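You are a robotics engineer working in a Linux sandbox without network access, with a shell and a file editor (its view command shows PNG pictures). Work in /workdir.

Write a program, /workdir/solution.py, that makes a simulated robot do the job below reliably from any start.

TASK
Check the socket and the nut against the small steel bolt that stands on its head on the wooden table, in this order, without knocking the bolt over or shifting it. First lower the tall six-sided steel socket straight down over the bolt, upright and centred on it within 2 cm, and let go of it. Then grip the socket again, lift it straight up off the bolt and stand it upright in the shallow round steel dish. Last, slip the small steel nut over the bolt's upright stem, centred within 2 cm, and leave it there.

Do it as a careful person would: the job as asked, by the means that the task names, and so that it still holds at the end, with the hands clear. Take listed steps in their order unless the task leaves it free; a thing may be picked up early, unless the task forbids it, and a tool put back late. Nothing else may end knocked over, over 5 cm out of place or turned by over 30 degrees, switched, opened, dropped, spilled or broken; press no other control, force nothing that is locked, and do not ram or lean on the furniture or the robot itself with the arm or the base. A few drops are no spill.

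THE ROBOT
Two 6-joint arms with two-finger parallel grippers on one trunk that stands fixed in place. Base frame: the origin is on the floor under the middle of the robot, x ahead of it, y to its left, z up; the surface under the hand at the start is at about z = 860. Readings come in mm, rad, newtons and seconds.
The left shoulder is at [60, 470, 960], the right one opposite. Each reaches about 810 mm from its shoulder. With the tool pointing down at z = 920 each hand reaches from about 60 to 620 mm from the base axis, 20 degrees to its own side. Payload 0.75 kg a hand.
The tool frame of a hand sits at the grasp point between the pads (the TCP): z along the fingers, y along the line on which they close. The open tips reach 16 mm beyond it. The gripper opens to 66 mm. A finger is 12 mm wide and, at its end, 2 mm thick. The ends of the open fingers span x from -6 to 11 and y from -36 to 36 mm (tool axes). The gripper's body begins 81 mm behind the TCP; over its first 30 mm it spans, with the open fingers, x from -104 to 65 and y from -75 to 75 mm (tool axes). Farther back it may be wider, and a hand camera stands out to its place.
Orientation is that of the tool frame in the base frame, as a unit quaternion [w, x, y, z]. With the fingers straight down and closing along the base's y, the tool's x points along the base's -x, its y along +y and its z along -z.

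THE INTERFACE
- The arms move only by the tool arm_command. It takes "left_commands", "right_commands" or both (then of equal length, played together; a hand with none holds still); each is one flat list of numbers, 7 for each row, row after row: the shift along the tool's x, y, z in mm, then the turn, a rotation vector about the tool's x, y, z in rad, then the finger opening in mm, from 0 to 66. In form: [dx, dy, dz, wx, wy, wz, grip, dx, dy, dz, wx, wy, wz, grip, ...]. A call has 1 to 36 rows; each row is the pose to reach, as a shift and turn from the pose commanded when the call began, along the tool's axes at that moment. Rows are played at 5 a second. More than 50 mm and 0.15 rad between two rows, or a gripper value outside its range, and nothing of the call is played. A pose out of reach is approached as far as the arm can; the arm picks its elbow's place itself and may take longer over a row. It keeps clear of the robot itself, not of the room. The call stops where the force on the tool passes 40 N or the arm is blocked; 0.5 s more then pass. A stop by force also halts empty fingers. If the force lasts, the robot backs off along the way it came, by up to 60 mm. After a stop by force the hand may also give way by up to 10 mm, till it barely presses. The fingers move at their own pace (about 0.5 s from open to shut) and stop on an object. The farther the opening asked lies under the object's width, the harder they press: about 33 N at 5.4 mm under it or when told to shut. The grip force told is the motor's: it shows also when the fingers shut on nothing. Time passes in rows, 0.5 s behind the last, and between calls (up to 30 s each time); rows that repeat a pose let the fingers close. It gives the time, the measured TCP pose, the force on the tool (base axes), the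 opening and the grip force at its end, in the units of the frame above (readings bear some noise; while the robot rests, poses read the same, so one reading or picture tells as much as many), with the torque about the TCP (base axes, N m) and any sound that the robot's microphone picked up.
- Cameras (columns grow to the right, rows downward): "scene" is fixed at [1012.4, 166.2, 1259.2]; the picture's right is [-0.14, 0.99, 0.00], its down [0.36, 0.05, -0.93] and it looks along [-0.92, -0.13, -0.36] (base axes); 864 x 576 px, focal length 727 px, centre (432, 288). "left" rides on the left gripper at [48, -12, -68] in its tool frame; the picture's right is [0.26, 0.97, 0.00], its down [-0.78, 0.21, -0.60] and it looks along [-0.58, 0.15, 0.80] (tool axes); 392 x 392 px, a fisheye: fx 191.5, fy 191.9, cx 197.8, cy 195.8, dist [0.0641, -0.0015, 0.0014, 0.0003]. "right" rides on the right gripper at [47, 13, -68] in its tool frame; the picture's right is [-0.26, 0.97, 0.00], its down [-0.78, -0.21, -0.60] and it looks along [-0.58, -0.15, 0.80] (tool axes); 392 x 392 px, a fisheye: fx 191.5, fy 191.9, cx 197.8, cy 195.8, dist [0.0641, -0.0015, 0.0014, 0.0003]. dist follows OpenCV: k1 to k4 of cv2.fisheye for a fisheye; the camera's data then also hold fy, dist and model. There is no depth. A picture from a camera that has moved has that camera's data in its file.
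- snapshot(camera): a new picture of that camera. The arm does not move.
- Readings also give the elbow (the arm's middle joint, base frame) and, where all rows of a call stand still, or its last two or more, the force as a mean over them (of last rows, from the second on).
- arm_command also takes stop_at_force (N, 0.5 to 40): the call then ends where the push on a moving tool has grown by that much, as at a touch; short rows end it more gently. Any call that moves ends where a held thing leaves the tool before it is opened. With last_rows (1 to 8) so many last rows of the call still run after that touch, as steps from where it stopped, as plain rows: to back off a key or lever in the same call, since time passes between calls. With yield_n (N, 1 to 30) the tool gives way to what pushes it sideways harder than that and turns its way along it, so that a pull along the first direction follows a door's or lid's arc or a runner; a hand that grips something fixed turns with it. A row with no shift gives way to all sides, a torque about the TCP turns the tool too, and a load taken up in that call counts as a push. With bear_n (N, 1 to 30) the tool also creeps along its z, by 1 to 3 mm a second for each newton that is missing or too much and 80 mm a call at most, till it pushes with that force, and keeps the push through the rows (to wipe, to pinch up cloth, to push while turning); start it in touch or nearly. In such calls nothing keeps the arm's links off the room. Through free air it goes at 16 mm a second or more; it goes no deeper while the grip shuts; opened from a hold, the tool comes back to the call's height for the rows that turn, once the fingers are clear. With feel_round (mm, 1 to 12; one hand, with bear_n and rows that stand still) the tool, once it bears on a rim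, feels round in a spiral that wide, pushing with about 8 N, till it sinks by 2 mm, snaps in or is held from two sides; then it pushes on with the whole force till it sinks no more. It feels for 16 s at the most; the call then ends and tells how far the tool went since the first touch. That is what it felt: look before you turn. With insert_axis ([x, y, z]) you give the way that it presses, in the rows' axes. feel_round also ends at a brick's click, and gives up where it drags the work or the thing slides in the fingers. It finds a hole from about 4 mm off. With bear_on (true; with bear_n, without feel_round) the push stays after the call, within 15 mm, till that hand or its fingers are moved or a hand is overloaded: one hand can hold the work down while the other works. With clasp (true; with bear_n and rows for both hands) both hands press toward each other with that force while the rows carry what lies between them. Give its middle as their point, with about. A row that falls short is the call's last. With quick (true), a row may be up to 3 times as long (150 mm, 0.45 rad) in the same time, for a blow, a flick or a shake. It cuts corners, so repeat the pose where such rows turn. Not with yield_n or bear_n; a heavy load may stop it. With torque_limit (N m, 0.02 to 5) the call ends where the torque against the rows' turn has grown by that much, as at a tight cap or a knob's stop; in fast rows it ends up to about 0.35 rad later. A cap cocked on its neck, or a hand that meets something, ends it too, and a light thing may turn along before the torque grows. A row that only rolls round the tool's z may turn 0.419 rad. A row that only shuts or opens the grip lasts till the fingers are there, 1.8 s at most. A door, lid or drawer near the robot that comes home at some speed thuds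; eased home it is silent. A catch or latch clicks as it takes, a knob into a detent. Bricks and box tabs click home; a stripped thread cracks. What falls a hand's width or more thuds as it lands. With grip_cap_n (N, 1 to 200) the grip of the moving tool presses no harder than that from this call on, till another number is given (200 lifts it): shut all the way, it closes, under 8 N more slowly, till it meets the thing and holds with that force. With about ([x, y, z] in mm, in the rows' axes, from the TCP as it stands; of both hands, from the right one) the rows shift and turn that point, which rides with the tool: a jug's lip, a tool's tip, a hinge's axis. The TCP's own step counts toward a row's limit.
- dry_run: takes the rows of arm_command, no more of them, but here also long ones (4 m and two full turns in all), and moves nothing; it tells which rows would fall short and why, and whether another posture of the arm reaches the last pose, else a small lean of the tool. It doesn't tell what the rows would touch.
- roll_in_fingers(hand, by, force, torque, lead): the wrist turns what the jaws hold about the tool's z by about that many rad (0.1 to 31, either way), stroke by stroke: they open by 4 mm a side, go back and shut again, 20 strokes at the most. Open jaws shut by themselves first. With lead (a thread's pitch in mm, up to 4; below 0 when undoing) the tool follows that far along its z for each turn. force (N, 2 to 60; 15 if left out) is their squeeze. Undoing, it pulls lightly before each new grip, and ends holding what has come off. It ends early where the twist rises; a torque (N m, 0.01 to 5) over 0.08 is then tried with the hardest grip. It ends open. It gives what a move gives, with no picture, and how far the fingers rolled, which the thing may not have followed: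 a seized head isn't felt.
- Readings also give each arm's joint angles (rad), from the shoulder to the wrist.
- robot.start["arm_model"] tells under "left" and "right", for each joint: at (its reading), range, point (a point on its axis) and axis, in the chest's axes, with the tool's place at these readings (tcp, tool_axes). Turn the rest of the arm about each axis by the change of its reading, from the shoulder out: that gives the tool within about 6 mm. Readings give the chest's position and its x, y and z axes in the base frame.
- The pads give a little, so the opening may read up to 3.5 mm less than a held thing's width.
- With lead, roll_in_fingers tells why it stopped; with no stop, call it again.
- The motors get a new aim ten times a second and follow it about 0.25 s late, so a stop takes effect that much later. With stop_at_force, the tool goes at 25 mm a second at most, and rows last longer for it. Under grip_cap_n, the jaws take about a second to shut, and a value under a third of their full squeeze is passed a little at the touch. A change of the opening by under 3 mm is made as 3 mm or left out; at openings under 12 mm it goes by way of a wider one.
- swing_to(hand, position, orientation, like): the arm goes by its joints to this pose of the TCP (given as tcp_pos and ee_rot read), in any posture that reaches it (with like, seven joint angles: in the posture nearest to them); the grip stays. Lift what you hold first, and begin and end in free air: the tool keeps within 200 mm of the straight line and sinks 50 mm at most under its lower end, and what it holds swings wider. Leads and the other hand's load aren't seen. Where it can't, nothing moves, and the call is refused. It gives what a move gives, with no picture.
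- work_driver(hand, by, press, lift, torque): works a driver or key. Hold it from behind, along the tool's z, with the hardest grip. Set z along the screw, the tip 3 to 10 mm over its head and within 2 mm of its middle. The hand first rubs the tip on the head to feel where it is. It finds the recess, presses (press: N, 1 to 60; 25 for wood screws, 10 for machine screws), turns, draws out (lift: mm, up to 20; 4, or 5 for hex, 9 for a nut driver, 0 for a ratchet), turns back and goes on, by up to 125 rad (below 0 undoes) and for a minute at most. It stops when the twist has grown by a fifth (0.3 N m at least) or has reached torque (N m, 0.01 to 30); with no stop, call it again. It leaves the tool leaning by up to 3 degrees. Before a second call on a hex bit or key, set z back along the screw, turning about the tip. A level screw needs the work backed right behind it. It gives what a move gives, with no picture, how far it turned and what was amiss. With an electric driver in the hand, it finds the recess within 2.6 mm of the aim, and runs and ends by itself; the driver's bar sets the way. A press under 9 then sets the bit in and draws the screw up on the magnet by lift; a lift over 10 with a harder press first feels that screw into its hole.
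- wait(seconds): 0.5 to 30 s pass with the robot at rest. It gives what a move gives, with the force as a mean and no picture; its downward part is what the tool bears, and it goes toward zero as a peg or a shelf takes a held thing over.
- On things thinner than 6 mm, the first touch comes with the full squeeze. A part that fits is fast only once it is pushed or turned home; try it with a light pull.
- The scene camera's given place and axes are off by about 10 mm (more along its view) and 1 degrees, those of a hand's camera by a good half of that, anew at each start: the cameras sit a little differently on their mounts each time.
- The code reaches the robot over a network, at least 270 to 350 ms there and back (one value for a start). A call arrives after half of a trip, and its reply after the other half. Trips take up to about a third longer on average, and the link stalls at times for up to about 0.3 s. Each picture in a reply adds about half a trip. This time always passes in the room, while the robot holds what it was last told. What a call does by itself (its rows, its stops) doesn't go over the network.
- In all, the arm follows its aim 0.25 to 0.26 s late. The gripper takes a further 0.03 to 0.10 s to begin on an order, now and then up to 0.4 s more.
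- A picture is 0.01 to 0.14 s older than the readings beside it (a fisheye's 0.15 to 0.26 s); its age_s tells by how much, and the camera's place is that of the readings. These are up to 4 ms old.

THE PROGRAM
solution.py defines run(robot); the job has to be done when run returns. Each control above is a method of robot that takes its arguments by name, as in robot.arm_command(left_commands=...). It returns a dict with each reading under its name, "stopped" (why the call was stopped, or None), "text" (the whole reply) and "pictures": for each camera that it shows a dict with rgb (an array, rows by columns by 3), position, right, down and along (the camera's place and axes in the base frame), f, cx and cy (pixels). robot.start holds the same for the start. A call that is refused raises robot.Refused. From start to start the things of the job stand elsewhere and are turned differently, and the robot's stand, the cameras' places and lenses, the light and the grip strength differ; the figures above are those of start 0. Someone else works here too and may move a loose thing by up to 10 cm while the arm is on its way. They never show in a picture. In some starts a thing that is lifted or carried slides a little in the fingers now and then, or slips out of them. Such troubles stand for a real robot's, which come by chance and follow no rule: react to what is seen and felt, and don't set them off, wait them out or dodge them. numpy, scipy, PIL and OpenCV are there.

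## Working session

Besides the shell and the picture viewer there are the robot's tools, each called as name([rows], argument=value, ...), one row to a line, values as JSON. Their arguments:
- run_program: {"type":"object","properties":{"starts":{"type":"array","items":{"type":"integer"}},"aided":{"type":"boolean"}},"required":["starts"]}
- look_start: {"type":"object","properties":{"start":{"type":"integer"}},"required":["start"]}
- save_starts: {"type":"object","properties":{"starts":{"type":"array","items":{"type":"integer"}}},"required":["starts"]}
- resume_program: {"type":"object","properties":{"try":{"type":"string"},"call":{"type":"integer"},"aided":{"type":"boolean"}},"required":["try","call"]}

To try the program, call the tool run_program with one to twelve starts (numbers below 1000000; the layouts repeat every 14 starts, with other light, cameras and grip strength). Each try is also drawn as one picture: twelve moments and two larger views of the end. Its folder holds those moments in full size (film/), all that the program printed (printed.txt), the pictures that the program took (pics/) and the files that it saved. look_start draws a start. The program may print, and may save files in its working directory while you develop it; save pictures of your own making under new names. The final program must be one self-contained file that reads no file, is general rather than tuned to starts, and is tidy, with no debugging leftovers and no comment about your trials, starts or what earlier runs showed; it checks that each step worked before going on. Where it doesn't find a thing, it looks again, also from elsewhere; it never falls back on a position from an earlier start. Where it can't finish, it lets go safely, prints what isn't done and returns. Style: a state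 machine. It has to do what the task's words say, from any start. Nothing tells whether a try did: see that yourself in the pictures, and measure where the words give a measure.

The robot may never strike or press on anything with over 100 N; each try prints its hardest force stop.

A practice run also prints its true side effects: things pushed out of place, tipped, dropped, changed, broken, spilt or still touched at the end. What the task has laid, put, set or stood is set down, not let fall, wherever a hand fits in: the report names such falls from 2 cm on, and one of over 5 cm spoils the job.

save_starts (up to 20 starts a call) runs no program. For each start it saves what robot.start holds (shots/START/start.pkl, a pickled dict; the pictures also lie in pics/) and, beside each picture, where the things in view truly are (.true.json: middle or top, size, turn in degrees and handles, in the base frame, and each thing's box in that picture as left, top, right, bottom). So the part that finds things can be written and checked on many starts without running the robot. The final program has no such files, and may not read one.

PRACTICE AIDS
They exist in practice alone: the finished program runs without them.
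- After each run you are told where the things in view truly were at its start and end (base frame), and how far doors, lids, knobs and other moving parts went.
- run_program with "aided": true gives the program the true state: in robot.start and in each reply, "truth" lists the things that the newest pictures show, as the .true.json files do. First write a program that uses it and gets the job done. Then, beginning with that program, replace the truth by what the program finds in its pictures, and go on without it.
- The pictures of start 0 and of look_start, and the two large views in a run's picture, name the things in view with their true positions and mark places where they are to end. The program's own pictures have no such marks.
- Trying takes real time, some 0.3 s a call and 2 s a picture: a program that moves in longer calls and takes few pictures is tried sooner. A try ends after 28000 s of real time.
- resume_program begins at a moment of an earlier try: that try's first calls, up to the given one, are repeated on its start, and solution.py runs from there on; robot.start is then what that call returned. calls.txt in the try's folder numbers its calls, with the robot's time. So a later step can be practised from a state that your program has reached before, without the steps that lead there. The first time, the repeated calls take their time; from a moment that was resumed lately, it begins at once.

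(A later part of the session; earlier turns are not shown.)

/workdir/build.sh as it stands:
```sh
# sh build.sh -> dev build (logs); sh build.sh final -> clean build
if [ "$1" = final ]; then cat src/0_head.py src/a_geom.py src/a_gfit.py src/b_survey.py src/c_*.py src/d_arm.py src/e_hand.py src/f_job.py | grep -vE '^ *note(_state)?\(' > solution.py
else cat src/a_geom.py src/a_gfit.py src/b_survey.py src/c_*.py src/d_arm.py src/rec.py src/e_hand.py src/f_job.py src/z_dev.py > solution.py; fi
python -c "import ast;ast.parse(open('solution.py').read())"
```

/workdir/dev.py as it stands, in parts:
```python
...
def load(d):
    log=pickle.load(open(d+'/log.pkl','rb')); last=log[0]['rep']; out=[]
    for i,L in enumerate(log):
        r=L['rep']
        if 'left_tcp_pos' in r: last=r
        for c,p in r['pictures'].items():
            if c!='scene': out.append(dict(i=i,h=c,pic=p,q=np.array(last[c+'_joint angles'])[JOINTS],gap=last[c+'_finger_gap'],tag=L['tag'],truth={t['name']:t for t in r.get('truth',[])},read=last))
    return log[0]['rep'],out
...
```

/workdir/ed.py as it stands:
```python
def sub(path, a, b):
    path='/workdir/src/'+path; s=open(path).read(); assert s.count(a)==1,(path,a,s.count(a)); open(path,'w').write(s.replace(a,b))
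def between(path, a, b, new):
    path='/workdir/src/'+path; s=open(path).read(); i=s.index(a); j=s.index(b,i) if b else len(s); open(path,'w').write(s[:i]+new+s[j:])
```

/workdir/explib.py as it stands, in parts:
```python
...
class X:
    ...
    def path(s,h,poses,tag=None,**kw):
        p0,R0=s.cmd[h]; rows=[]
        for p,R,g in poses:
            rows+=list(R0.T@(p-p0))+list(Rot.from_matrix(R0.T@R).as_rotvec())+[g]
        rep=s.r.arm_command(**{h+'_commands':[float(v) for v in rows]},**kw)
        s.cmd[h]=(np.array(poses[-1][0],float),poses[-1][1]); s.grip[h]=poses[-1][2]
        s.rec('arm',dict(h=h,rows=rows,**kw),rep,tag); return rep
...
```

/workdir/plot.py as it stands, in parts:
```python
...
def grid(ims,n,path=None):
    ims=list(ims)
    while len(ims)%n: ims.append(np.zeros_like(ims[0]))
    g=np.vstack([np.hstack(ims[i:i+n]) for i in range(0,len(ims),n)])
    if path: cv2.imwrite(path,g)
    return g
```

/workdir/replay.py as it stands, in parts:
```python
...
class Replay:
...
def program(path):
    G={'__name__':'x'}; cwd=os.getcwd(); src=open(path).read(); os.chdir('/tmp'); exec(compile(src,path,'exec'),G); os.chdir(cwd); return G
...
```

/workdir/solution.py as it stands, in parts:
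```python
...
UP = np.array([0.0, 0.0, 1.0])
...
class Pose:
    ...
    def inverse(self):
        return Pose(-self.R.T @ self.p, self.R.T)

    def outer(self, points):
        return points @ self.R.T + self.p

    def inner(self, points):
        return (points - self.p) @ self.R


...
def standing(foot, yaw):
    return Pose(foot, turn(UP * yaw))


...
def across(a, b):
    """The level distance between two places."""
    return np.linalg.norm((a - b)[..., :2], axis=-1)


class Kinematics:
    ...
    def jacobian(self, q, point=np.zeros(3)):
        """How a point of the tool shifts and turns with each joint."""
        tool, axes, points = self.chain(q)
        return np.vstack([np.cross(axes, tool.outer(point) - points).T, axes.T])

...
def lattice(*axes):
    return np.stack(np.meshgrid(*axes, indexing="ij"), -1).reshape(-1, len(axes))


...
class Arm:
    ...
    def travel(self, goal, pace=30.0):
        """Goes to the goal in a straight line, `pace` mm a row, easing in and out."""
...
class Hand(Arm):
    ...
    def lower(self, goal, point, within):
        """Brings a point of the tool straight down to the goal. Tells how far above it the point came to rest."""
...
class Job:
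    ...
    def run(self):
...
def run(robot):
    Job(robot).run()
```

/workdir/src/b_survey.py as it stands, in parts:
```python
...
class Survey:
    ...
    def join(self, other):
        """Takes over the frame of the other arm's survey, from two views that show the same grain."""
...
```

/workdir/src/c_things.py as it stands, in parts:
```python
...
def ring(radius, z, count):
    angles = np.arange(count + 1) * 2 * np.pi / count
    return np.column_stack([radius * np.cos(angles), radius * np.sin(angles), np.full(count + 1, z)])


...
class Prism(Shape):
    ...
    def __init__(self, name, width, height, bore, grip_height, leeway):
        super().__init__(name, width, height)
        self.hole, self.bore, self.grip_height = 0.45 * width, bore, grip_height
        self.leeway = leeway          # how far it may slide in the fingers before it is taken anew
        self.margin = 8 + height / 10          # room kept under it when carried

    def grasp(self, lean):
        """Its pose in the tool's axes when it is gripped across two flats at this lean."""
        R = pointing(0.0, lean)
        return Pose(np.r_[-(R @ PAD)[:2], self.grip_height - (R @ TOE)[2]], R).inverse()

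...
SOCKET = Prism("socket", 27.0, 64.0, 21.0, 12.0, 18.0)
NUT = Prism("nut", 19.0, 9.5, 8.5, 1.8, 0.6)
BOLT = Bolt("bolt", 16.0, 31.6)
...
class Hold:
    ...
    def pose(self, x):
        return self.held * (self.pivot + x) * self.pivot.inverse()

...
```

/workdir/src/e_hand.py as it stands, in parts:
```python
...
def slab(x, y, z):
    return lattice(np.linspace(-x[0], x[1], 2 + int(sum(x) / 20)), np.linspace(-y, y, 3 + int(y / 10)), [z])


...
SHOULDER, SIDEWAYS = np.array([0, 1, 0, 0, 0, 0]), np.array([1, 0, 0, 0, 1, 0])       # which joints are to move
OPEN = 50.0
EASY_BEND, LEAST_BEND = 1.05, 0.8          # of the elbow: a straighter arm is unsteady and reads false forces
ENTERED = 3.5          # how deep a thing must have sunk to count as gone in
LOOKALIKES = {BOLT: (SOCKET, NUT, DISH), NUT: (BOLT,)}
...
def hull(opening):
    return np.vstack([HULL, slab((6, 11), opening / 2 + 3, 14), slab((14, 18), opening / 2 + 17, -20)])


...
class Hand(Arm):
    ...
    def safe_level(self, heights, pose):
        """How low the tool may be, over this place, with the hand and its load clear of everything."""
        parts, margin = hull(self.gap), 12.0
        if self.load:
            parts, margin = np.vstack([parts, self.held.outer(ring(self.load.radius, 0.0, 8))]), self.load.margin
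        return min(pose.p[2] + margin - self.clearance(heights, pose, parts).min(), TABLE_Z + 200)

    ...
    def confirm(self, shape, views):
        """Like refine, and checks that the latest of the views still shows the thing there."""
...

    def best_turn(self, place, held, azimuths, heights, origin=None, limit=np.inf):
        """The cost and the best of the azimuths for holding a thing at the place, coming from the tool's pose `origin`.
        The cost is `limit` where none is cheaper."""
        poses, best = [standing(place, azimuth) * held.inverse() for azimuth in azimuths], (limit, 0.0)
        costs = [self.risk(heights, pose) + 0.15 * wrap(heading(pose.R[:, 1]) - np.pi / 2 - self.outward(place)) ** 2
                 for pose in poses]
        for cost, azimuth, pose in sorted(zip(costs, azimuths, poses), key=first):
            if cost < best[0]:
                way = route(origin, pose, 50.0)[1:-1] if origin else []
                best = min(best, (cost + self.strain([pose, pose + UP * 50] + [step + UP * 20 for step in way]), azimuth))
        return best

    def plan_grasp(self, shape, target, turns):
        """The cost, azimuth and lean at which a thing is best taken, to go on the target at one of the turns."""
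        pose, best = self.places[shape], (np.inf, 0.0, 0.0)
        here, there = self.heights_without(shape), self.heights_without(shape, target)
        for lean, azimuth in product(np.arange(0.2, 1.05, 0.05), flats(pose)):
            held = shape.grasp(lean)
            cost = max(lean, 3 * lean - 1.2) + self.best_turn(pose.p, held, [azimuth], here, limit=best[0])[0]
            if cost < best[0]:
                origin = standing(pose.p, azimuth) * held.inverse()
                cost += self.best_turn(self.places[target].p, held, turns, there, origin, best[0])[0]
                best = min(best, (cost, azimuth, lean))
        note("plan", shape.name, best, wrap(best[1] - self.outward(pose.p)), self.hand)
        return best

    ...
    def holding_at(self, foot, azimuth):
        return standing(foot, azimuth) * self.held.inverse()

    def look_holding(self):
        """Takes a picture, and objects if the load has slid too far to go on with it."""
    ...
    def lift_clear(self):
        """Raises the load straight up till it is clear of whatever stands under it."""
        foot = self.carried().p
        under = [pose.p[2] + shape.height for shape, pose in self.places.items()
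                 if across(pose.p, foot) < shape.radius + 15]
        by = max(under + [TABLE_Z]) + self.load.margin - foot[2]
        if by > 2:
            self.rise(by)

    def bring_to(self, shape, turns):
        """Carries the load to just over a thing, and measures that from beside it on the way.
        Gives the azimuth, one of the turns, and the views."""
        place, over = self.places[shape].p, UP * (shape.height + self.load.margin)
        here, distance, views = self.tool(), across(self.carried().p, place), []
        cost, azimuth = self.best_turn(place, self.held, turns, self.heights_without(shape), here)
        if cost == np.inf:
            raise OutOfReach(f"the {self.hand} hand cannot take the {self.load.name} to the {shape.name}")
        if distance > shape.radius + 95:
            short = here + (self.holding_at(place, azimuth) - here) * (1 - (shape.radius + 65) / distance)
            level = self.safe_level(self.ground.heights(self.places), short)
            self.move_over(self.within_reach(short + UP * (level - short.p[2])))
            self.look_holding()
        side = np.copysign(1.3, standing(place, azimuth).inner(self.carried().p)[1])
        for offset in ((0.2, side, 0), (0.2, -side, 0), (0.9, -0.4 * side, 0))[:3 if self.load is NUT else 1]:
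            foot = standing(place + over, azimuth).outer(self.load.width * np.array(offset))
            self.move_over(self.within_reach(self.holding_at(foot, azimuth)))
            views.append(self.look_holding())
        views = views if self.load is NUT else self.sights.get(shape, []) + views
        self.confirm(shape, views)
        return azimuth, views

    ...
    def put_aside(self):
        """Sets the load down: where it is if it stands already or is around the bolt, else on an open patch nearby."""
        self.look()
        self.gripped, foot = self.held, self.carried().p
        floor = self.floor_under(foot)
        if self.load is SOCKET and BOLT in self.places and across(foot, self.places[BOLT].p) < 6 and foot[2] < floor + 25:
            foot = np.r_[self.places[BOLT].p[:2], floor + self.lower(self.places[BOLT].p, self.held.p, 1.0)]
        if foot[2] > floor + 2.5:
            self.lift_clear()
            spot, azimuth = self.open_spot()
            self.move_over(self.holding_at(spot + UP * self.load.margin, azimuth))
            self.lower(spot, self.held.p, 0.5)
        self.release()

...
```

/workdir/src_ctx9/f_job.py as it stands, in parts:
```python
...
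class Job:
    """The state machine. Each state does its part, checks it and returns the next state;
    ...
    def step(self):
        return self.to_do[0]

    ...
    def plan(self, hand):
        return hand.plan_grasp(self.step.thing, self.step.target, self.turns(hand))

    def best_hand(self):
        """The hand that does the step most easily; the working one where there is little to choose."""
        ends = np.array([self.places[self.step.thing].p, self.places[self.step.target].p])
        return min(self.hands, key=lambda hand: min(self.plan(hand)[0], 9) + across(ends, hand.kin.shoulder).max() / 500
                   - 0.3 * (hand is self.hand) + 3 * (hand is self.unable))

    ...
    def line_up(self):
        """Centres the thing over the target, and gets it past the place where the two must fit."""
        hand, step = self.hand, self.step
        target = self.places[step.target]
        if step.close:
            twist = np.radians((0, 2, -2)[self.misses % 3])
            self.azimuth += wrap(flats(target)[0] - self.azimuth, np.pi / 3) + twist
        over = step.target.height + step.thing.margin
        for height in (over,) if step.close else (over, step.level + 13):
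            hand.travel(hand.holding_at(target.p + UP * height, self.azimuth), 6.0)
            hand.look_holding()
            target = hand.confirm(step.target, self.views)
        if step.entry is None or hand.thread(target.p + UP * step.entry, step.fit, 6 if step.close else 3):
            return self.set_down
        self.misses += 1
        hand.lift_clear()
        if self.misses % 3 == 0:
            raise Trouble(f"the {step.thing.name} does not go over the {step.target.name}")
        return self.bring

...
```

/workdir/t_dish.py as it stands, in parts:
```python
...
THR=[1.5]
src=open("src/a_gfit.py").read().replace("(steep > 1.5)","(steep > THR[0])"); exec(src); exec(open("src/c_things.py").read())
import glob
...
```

View /workdir/pics/a.png

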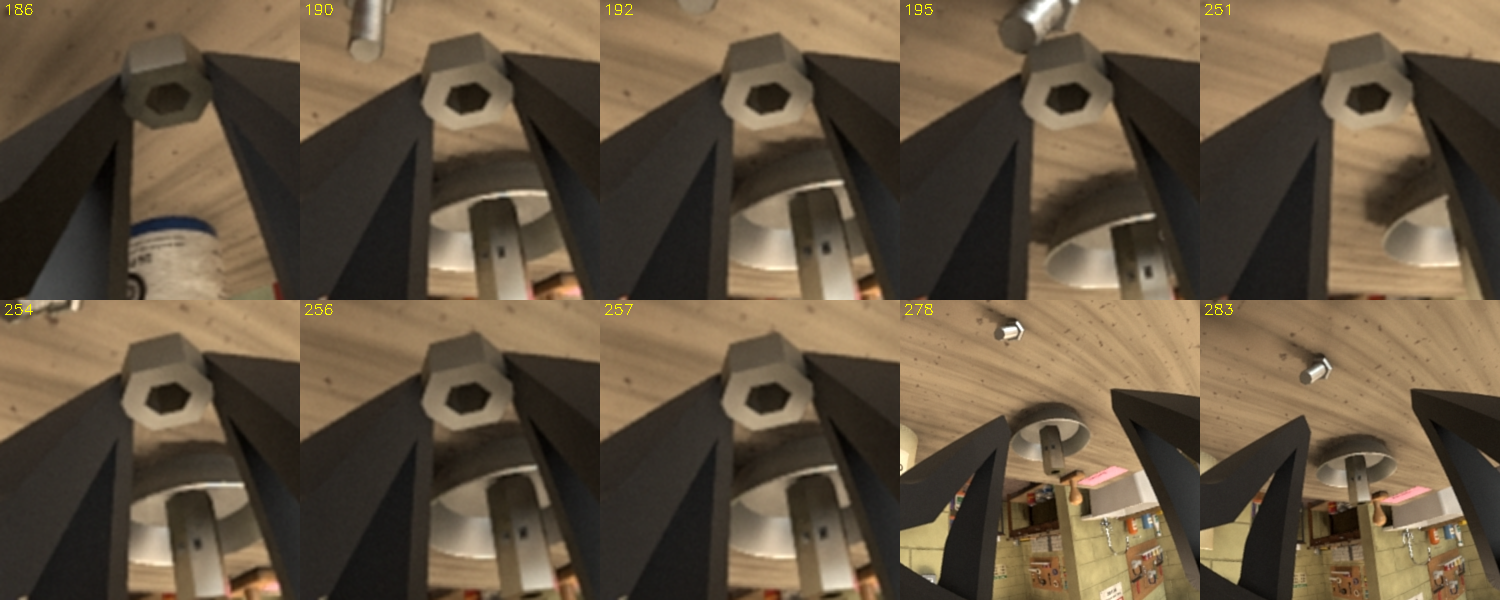

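```bash
cd /workdir
sed -n '184,197p' runs/032_start117/calls.txt | tr '\n' ';'; echo; cat > t_sag.py <<'E'
import pickle,glob,sys,numpy as np
for f in sorted(sum([glob.glob('runs/%s_*/log.pkl'%r) for r in sys.argv[1:]],[])):
    L=pickle.load(open(f,'rb')); K={}; out={'nut':[],'deep plug socket':[]}; held=None
    for i,e in enumerate(L):
        for t in e['rep'].get('truth',[]): K[t['name']]=t
        if e['name']=='snapshot' and e['tag'] in('bring','line_up'):
            for n,h in(('nut',4.75),('deep plug socket',32)):
                c=np.array(K[n]['centre']); b=np.array(K['bolt']['centre'])
                if np.linalg.norm((c-b)[:2])<45 and c[2]-h>878: out[n].append('%s%d'%('L' if e['tag']=='line_up' else '',round(c[2]-h-891.4)))
    print(f.split('/')[1],'S',' '.join(out['deep plug socket'][:6]),'| N',' '.join(out['nut'][:36]))
E
python t_sag.py 030 031
```

```text
184 386.1 s arm_command;185 387.6 s arm_command;186 389.1 s arm_command;187 390.7 s arm_command;188 392.2 s arm_command;189 393.7 s arm_command;190 395.1 s arm_command;191 396.6 s arm_command;192 398.1 s arm_command;193 399.6 s arm_command;194 401.1 s arm_command;195 402.7 s arm_command;196 404.1 s arm_command;197 405.7 s arm_command;
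030_start16 S 14 L8 | N 12 9 11 L3 9 8 12 L7 9 11 9 8 8 L4 10 8 8 L6 9 9 12 L9
030_start17 S 16 L7 | N 9 10 9 L4 7 8 8 8 L3 5 13 11 L7 8 9 9 L5 4 11 12 L7 10 8 12 L6 6 9 9 10 9 L5
030_start19 S 17 L4 4 16 | N 12 11 12 L3 10 13 12 L9 9 12 11 L9 8 9 9 L6
030_start21 S 15 L9 | N 12 11 11 L2 15 8 14 L7 10 15 13 L6 8 8 8 L4 10 8 10 L6 9 5 13 L8 9 7 9 L6
030_start22 S 17 L7 | N 
030_start24 S 16 L6 21 L12 17 L11 | N 8 12 9 8 7 8 6 9 8 L7
030_start25 S 10 L7 | N 
030_start26 S 17 L7 | N 8 7 12 L7
031_start19 S 17 L3 12 | N 11 12 10 L2 10 10 10 L5 10 10 9 L3 12 7 11 L5 10 8 9 L7 6 12 14 L9
031_start20 S 30 18 L8 | N 11 10 11 L6 7 14 14 L8 13 8 10 L8 6 12 12 L5
031_start22 S 17 L10 | N 12 2 11 L7
031_start25 S 15 L11 | N 8 11 11 L8
031_start27 S 17 L10 | N 10 4 8 L6 6 6 10 L7
031_start29 S 13 L9 | N 10 11 9 L9 10 10 10 L10
031_start30 S 15 L7 | N 9 11 10 L10
031_start40 S 15 L17 | N 6 11 9 L4 7 11 11 L4 17 10 11 L7 7 5 10 L7 8 7 7 L9 9 10 9 L9
```

```bash
cd /workdir && python - <<'E'
import cv2,json,glob,numpy as np
from plot import grid
ims=[]; F=sorted(glob.glob('runs/032_start118/pics/*_left.png'))
for f in F[13:37]:
    k=f.split('/')[-1][:3]; im=cv2.imread(f); c=cv2.resize(im[20:320,50:350],(200,200),interpolation=cv2.INTER_AREA); cv2.putText(c,k,(3,14),0,.5,(0,255,255)); ims.append(c)
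    j=json.load(open(f[:-3]+'json')); print(k,np.round(j['position']).astype(int),end='; ')
grid(ims,8,'pics/a.png')
E
```

```text
057 [366 146 909]; 060 [365 146 906]; 065 [366 146 920]; 068 [430  88 917]; 072 [432  89 958]; 116 [ 468  120 1013]; 118 [ 439   84 1015]; 121 [479  81 988]; 123 [477  79 917]; 129 [478  78 905]; 131 [478  78 904]; 136 [478  79 920]; 140 [478  80 951]; 142 [507  72 952]; 143 [507  72 952]; 161 [ 466   97 1002]; 163 [ 432   63 1002]; 166 [ 472  149 1031]; 168 [ 442  113 1027]; 170 [461  74 990]; 172 [461  74 921]; 178 [461  75 906]; 180 [461  75 906]; 184 [461  76 919]; 
```

View /workdir/pics/a.png

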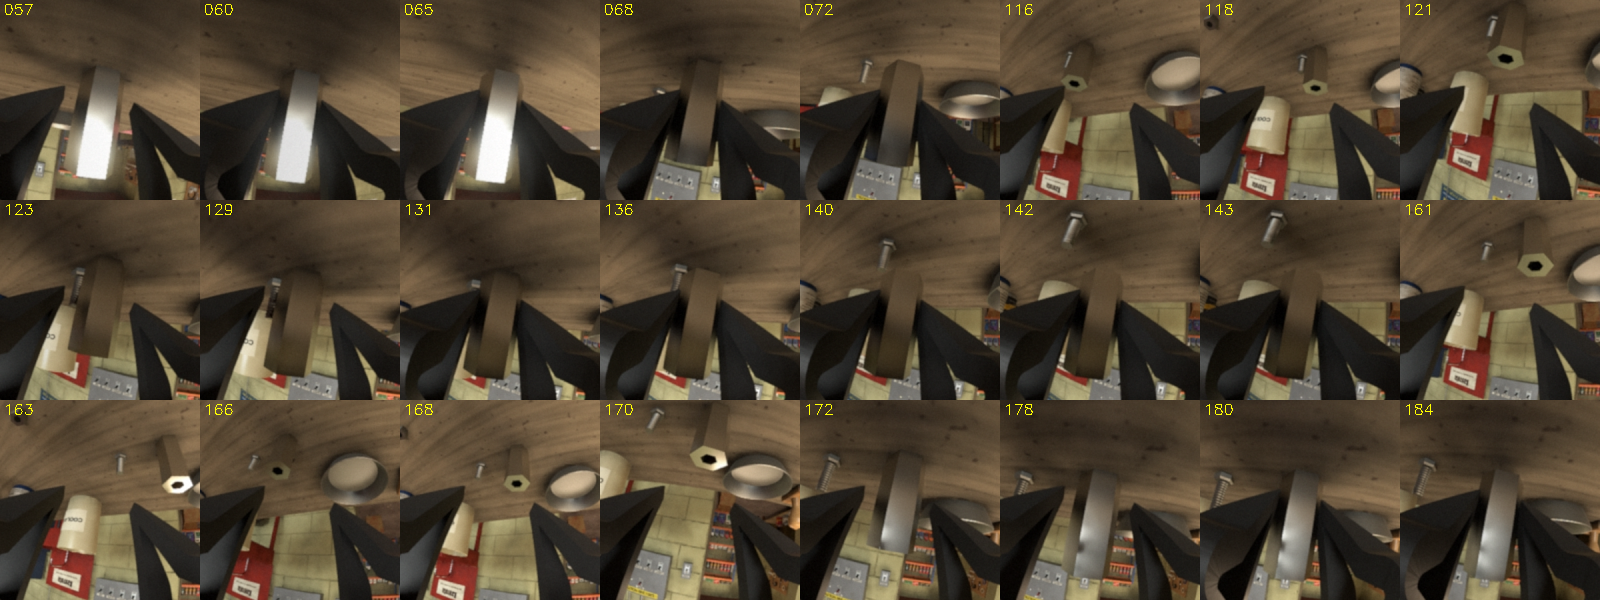

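```bash
cd /workdir
cat > t_jerr.py <<'E'
from replay import *
from multiprocessing import Pool
def one(d):
    p='/workdir/runs/'+d; G=program(p+'/solution.py'); G['print']=lambda *a,**k:0; out=[]
    f=G['Arm'].follow
    def hook(self,path,rest=True,free=True):
        q0=self.q.copy(); fr=self.friction.copy(); f(self,path,rest,free)
        if rest:
            J=self.kin.jacobian(self.q)[2]; out.append(dict(tag=self.robot.tag,hand=self.hand,load=self.load and self.load.name,move=path[-1]-q0,err=self.q-path[-1],J=J,fr=fr,n=len(path),last=path[-1]-([q0]+path)[-2],q=self.q))
    G['Arm'].follow=hook
    r=Replay(p); os.chdir('/tmp')
    try: G['Job'](G['Recorder'](r)).run()
    except End: pass
    pickle.dump(out,open('/workdir/cache/j_%s.pkl'%d,'wb'))
if __name__=='__main__':
    with Pool(2) as p: p.map(one,sys.argv[1:],1)
E
python t_jerr.py 031_start19 030_start21 031_start27 031_start22; python - <<'E'
import pickle,numpy as np
np.set_printoptions(precision=0,suppress=True,linewidth=170)
for d in ('031_start19','031_start22'):
    O=[o for o in pickle.load(open(f'/workdir/cache/j_{d}.pkl','rb')) if o['load']=='nut' and o['tag'] in('bring','line_up')][:16]
    for o in O: print(o['tag'][:5],o['n'],'move',o['move'][[1,2,4]]*1e3,'err',o['err'][[1,2,4]]*1e3,'dz',(o['err']*o['J'])[[1,2,4]],'fr',o['fr'][1]*1e3,o['fr'][2]*1e3)
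E
```

```text
bring 18 move [ -97.  173. -461.] err [9. 6. 1.] dz [-5. -2. -0.] fr [-8. 17.] [6. 8.]
bring 5 move [-38. -62.  91.] err [ 5.  9. -5.] dz [-2. -3.  0.] fr [-8. 17.] [3. 8.]
bring 2 move [ -7. -15.  12.] err [ 3. -2. -0.] dz [-2.  1.  0.] fr [-11.  17.] [-1.  8.]
bring 16 move [  42.  -70. -265.] err [ 1. -9.  5.] dz [-1.  3. -0.] fr [-13.  17.] [-0.  8.]
bring 6 move [ 29. -48.  25.] err [-2. -5.  7.] dz [ 1.  2. -1.] fr [-14.  17.] [6. 8.]
bring 3 move [ 51. -85.  31.] err [  4. -11.   8.] dz [-3.  4. -1.] fr [-13.  17.] [7. 8.]
line_ 6 move [-87. 162. -73.] err [ 8.  7. -9.] dz [-5. -3.  1.] fr [-14.  17.] [11.  8.]
bring 4 move [  62. -129.  138.] err [-9. 14. -6.] dz [ 6. -5.  0.] fr [-15.  18.] [9. 8.]
bring 6 move [ 51. -91.  49.] err [  4. -11.   2.] dz [-3.  4. -0.] fr [-13.  18.] [3. 8.]
bring 3 move [ 41. -72.  30.] err [ 12. -26.  13.] dz [-8. 10. -1.] fr [-14.  18.] [6. 8.]
line_ 6 move [-99. 183. -86.] err [6. 2. 2.] dz [-4. -1. -0.] fr [-16.  17.] [13.  8.]
bring 5 move [-45. -47.  91.] err [-1.  4. -3.] dz [ 1. -2.  0.] fr [-11.  18.] [1. 8.]
bring 9 move [ 234. -406.  183.] err [ 0. -1.  3.] dz [-0.  1. -0.] fr [-10.  18.] [-0.  8.]
bring 6 move [ 32. -57.  33.] err [-2.  3. -5.] dz [ 1. -1.  0.] fr [-10.  18.] [0. 8.]
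bring 3 move [ 48. -87.  36.] err [ 4. -8.  3.] dz [-2.  3. -0.] fr [-10.  18.] [-1.  8.]
line_ 6 move [-86. 155. -70.] err [10.  2. -8.] dz [-6. -1.  1.] fr [-11.  18.] [1. 8.]
bring 13 move [ 189. -308.   55.] err [4. 0. 2.] dz [-2. -0. -0.] fr [-5. 17.] [2. 5.]
bring 5 move [-43. -50.  93.] err [7. 1. 1.] dz [-4. -0. -0.] fr [-7. 17.] [2. 5.]
bring 1 move [-10.  -6.   7.] err [ 3. -1.  2.] dz [-1.  0. -0.] fr [-10.  17.] [2. 5.]
bring 10 move [ 271. -458.  196.] err [-3. -2.  3.] dz [ 2.  1. -0.] fr [-11.  17.] [2. 5.]
bring 7 move [-48.  93. -49.] err [12. -0. -1.] dz [-7.  0.  0.] fr [-9. 17.] [3. 5.]
bring 1 move [ -6. -15.  20.] err [ 5.  0. -2.] dz [-3. -0.  0.] fr [-13.  17.] [3. 5.]
bring 3 move [  57. -108.   38.] err [-3. -1.  2.] dz [ 2.  0. -0.] fr [-15.  17.] [3. 5.]
line_ 6 move [-59. 112. -47.] err [ 5. -2. -2.] dz [-3.  1.  0.] fr [-14.  17.] [3. 5.]
```

```bash
cd /workdir && grep -n "margin" src/*.py | grep -v "a_gfit\|b_survey"; python - <<'E'
from ed import *
sub('c_things.py','''        self.margin = 8 + height / 10          # room kept under it when carried
''','')
sub('e_hand.py','''OPEN = 50.0
''','''OPEN = 50.0
MARGIN = 15.0          # room kept under the hand and its load, as the arm may sag by a centimetre in a move
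''')
sub('e_hand.py','''        parts, margin = hull(self.gap), 12.0
        if self.load:
            parts, margin = np.vstack([parts, self.held.outer(ring(self.load.radius, 0.0, 8))]), self.load.margin
        return min(pose.p[2] + margin - ''','''        parts = hull(self.gap)
        if self.load:
            parts = np.vstack([parts, self.held.outer(ring(self.load.radius, 0.0, 8))])
        return min(pose.p[2] + MARGIN - ''')
sub('e_hand.py','+ self.load.margin - foot[2]','+ MARGIN - foot[2]')
sub('e_hand.py','(shape.height + self.load.margin)','(shape.height + MARGIN)')
sub('e_hand.py','spot + UP * self.load.margin','spot + UP * MARGIN')
sub('e_hand.py','''    def best_turn(self''','''    def graze(self, shape, pose):
        """How near the fingers come to the bolt as they shut, at this pose, on a thing that stands beside it."""
        if BOLT not in self.places or across(self.places[BOLT].p, self.places[shape].p) < 8:
            return 0.0
        ends = np.vstack([slab((6, 11), OPEN / 2 + 3, 14), slab((14, 18), OPEN / 2 + 17, -20)]).reshape(2, -1, 3)
        sweep = lattice(np.linspace(-8, 12, 5), np.linspace(shape.width / 2, OPEN / 2 + 8, 6), np.linspace(-20, 15, 8))
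        points = self.places[BOLT].inner(pose.outer(np.vstack([sweep, sweep * [1, -1, 1]])))
        room = np.hypot(across(points, 0) - BOLT.tip / 2, np.maximum(points[:, 2] - BOLT.height, 0)).min()
        return max(12 - room, 0) ** 2 / 12

    def best_turn(self''')
sub('e_hand.py','''        ends = np.vstack([slab((6, 11), OPEN / 2 + 3, 14), slab((14, 18), OPEN / 2 + 17, -20)]).reshape(2, -1, 3)
''','')
sub('e_hand.py','''            cost = max(lean, 3 * lean - 1.2) + self.best_turn(pose.p, held, [azimuth], here, limit=best[0])[0]
            if cost < best[0]:
                origin = standing(pose.p, azimuth) * held.inverse()
''','''            origin = standing(pose.p, azimuth) * held.inverse()
            cost = max(lean, 3 * lean - 1.2) + self.graze(shape, origin)
            cost += self.best_turn(pose.p, held, [azimuth], here, limit=best[0])[0]
            if cost < best[0]:
''')
between('f_job.py','''        over = step.target.height + step.thing.margin''','''        if step.entry is None or''','''        over = step.target.height + MARGIN
        for height in (over,) if step.close else (over, step.level + 13):
            hand.travel(hand.holding_at(target.p + UP * height, self.azimuth), 6.0)
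            if step.close:
                hand.lower(target.p + UP * (step.entry + 5), hand.held.p, 2.0)
            hand.look_holding()
            target = hand.confirm(step.target, self.views)
''')
E
sh build.sh; cat > t_graze.py <<'E'
from replay import *
G=program('/workdir/solution.py'); globals().update({k:v for k,v in G.items() if k[0]!='_' and k not in('run','note')})
class R: start=pickle.load(open('shots/6/start.pkl','rb'))
rng=np.random.default_rng(0)
for b in ([555,6],[400,0]):
  for sh,d in ((SOCKET,23),(NUT,19),(NUT,26)):
    out=[]
    for a in np.arange(0,6.28,.785):
        job=Job(R); job.ground.empty[:]=True; job.places[BOLT]=standing(np.r_[b,860],.2); job.places[sh]=standing(np.r_[b,860]+d*np.r_[np.cos(a),np.sin(a),0],rng.uniform(0,1))
        if sh is NUT: job.to_do=job.to_do[2:]
        h=job.best_hand(); c,az,lean=job.plan(h); p=standing(job.places[sh].p,az)*sh.grasp(lean).inverse()
        out.append('%s c%.1f l%.2f g%.1f'%(h.hand[0],c,lean,h.graze(sh,p)))
    print(b,sh.name,d,' | '.join(out))
E
python t_graze.py
```

```text
src/c_things.py:88:        self.margin = 8 + height / 10          # room kept under it when carried
src/e_hand.py:93:        parts, margin = hull(self.gap), 12.0
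src/e_hand.py:95:            parts, margin = np.vstack([parts, self.held.outer(ring(self.load.radius, 0.0, 8))]), self.load.margin
src/e_hand.py:96:        return min(pose.p[2] + margin - self.clearance(heights, pose, parts).min(), TABLE_Z + 200)
src/e_hand.py:348:        by = max(under + [TABLE_Z]) + self.load.margin - foot[2]
src/e_hand.py:355:        place, over = self.places[shape].p, UP * (shape.height + self.load.margin)
src/e_hand.py:444:            self.move_over(self.holding_at(spot + UP * self.load.margin, azimuth))
src/f_job.py:130:        over = step.target.height + step.thing.margin
[555, 6] socket 23 l c22.5 l0.75 g10.9 | l c21.8 l0.75 g11.2 | l c14.7 l1.00 g3.4 | l c10.5 l0.65 g0.8 | l c12.4 l1.00 g0.1 | l c21.8 l0.85 g11.5 | r c20.8 l0.75 g9.9 | r c21.7 l0.80 g10.5
[555, 6] nut 19 l c31.5 l0.70 g11.6 | l c22.8 l0.75 g11.7 | l c20.5 l0.85 g5.0 | l c16.6 l0.75 g5.1 | l c18.8 l0.85 g3.3 | l c28.4 l0.80 g10.8 | r c23.0 l0.80 g10.4 | r c26.6 l0.85 g11.9
[555, 6] nut 26 l c30.9 l0.85 g12.0 | l c27.9 l0.65 g11.9 | l c18.6 l0.75 g8.3 | l c8.8 l0.70 g0.1 | l c14.3 l0.80 g0.0 | l c26.3 l0.75 g11.8 | r c20.7 l0.85 g9.4 | r c27.8 l0.75 g11.8
[400, 0] socket 23 l c10.1 l0.30 g3.3 | r c8.8 l0.35 g3.3 | l c12.1 l0.75 g3.7 | r c7.9 l0.35 g2.1 | l c9.2 l0.85 g1.5 | r c6.4 l0.60 g0.1 | r c5.3 l0.30 g0.4 | l c6.9 l0.35 g0.2
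[400, 0] nut 19 l c15.6 l0.40 g6.4 | l c21.8 l0.30 g12.0 | l c11.2 l0.30 g1.8 | l c10.4 l0.30 g2.5 | l c20.3 l0.35 g10.7 | r c11.3 l0.60 g3.0 | r c18.3 l0.85 g7.3 | r c21.6 l0.70 g11.5
[400, 0] nut 26 l c11.4 l0.25 g3.4 | l c10.5 l0.55 g3.8 | l c4.9 l0.30 g0.1 | l c6.5 l0.40 g0.1 | r c8.3 l0.30 g1.9 | r c6.6 l0.40 g0.1 | r c7.5 l0.60 g0.9 | r c12.3 l0.35 g5.8
```

```bash
cd /workdir && python - <<'E'
from ed import *
sub('e_hand.py','return max(12 - room, 0) ** 2 / 12','return max(10 - room, 0) ** 2 / 3')
E
sh build.sh; python t_graze.py; python t_plan.py | cut -c1-150
```

```text
[555, 6] socket 23 l c41.2 l0.75 g29.6 | l c40.8 l0.80 g29.7 | l c17.8 l1.00 g6.5 | l c10.1 l0.65 g0.4 | l c12.2 l0.90 g0.0 | l c41.5 l0.90 g30.1 | r c37.4 l0.75 g26.6 | r c39.6 l0.80 g28.5
[555, 6] nut 19 l c51.8 l0.70 g31.9 | l c43.0 l0.80 g31.6 | l c26.6 l0.85 g11.1 | l c22.0 l0.85 g9.3 | l c21.6 l0.85 g6.2 | l c46.9 l0.80 g29.3 | r c40.6 l0.80 g27.9 | r c47.7 l0.85 g32.9
[555, 6] nut 26 l c52.3 l0.85 g33.3 | l c49.1 l0.65 g33.0 | l c30.7 l0.80 g19.6 | l c8.6 l0.70 g0.0 | l c14.3 l0.80 g0.0 | l c47.1 l0.75 g32.5 | r c36.1 l0.85 g24.8 | r c48.6 l0.75 g32.6
[400, 0] socket 23 l c12.9 l0.30 g6.1 | l c19.9 l1.00 g10.2 | l c15.6 l0.75 g7.3 | r c8.8 l0.35 g3.0 | l c9.3 l0.85 g1.6 | r c6.3 l0.60 g0.0 | r c4.9 l0.30 g0.0 | l c6.5 l0.40 g0.0
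[400, 0] nut 19 l c24.5 l0.40 g15.3 | l c42.6 l0.85 g32.0 | l c11.4 l0.85 g0.8 | l c11.8 l0.75 g2.4 | l c38.6 l0.35 g29.0 | r c13.6 l0.60 g5.3 | r c29.0 l0.85 g18.0 | r c41.3 l0.80 g30.6
[400, 0] nut 26 l c14.4 l0.25 g6.4 | l c12.8 l0.85 g3.7 | l c4.9 l0.30 g0.0 | l c6.4 l0.40 g0.0 | r c8.9 l0.45 g2.4 | r c6.4 l0.40 g0.0 | r c7.2 l0.60 g0.5 | r c18.0 l0.85 g7.0
0 r 2.36 lean 1.00 *l 0.22 lean 0.20 | r 1.33 lean 0.75 *l 0.31 lean 0.30 | *r 0.22 lean 0.20 l 0.49 lean 0.45 0.2s
1 r 1.01 lean 0.70 *l 0.21 lean 0.20 | r 1.40 lean 0.75 *l 0.26 lean 0.25 | r 0.59 lean 0.50 *l 0.25 lean 0.20 0.2s
2 r 0.37 lean 0.30 *l 0.21 lean 0.20 | r 1.47 lean 0.85 *l 0.56 lean 0.55 | *r 1.79 lean 0.25 l 22.96 lean 0.95 0.4s
3 r 0.47 lean 0.45 *l 0.38 lean 0.35 | r inf lean 0.00 *l 1.32 lean 0.75 | *r 0.36 lean 0.30 l 0.61 lean 0.55 0.3s
4 r 0.97 lean 0.70 *l 0.63 lean 0.60 | r 2.43 lean 0.95 *l 0.61 lean 0.60 | *r 0.22 lean 0.20 l 1.09 lean 0.70 0.3s
5 r 2.06 lean 0.90 *l 0.38 lean 0.35 | r inf lean 0.00 *l 0.38 lean 0.35 | *r 0.46 lean 0.45 l 1.61 lean 0.85 0.3s
6 r inf lean 0.00 *l 1.24 lean 0.75 | r inf lean 0.00 *l 1.09 lean 0.75 | r 1.91 lean 0.80 *l 1.14 lean 0.70 0.3s
7 r 0.58 lean 0.55 *l 0.47 lean 0.45 | r inf lean 0.00 *l 0.75 lean 0.65 | r 0.40 lean 0.35 *l 0.53 lean 0.50 0.3s
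8 *r 0.35 lean 0.35 l 1.25 lean 0.70 | r 1.64 lean 0.80 *l 1.16 lean 0.75 | *r 0.40 lean 0.35 l 1.26 lean 0.80 0.4s
9 r 2.97 lean 1.00 *l 0.22 lean 0.20 | r inf lean 0.00 *l 0.65 lean 0.50 | r inf lean 0.00 *l 0.23 lean 0.20 0.3s
10 r 2.45 lean 1.00 *l 0.22 lean 0.20 | r inf lean 0.00 *l 0.22 lean 0.20 | r 0.23 lean 0.20 *l 0.35 lean 0.25 0.2s
11 r 1.32 lean 0.75 *l 0.20 lean 0.20 | r inf lean 0.00 *l 0.40 lean 0.40 | r 0.50 lean 0.40 *l 0.22 lean 0.20 0.4s
12 *r 0.94 lean 0.65 l 1.08 lean 0.70 | r inf lean 0.00 *l 1.14 lean 0.75 | *r 0.24 lean 0.20 l 1.18 lean 0.75 0.5s
13 *r 0.21 lean 0.20 l 0.50 lean 0.50 | r inf lean 0.00 *l 0.52 lean 0.50 | *r 0.20 lean 0.20 l 0.91 lean 0.60 0.4s
```

```bash
cd /workdir && python - <<'E'
from ed import *
sub('f_job.py','min(self.plan(hand)[0], 9)','min(self.plan(hand)[0], 60)')
E
sh build.sh
```

```text
(no output)
```

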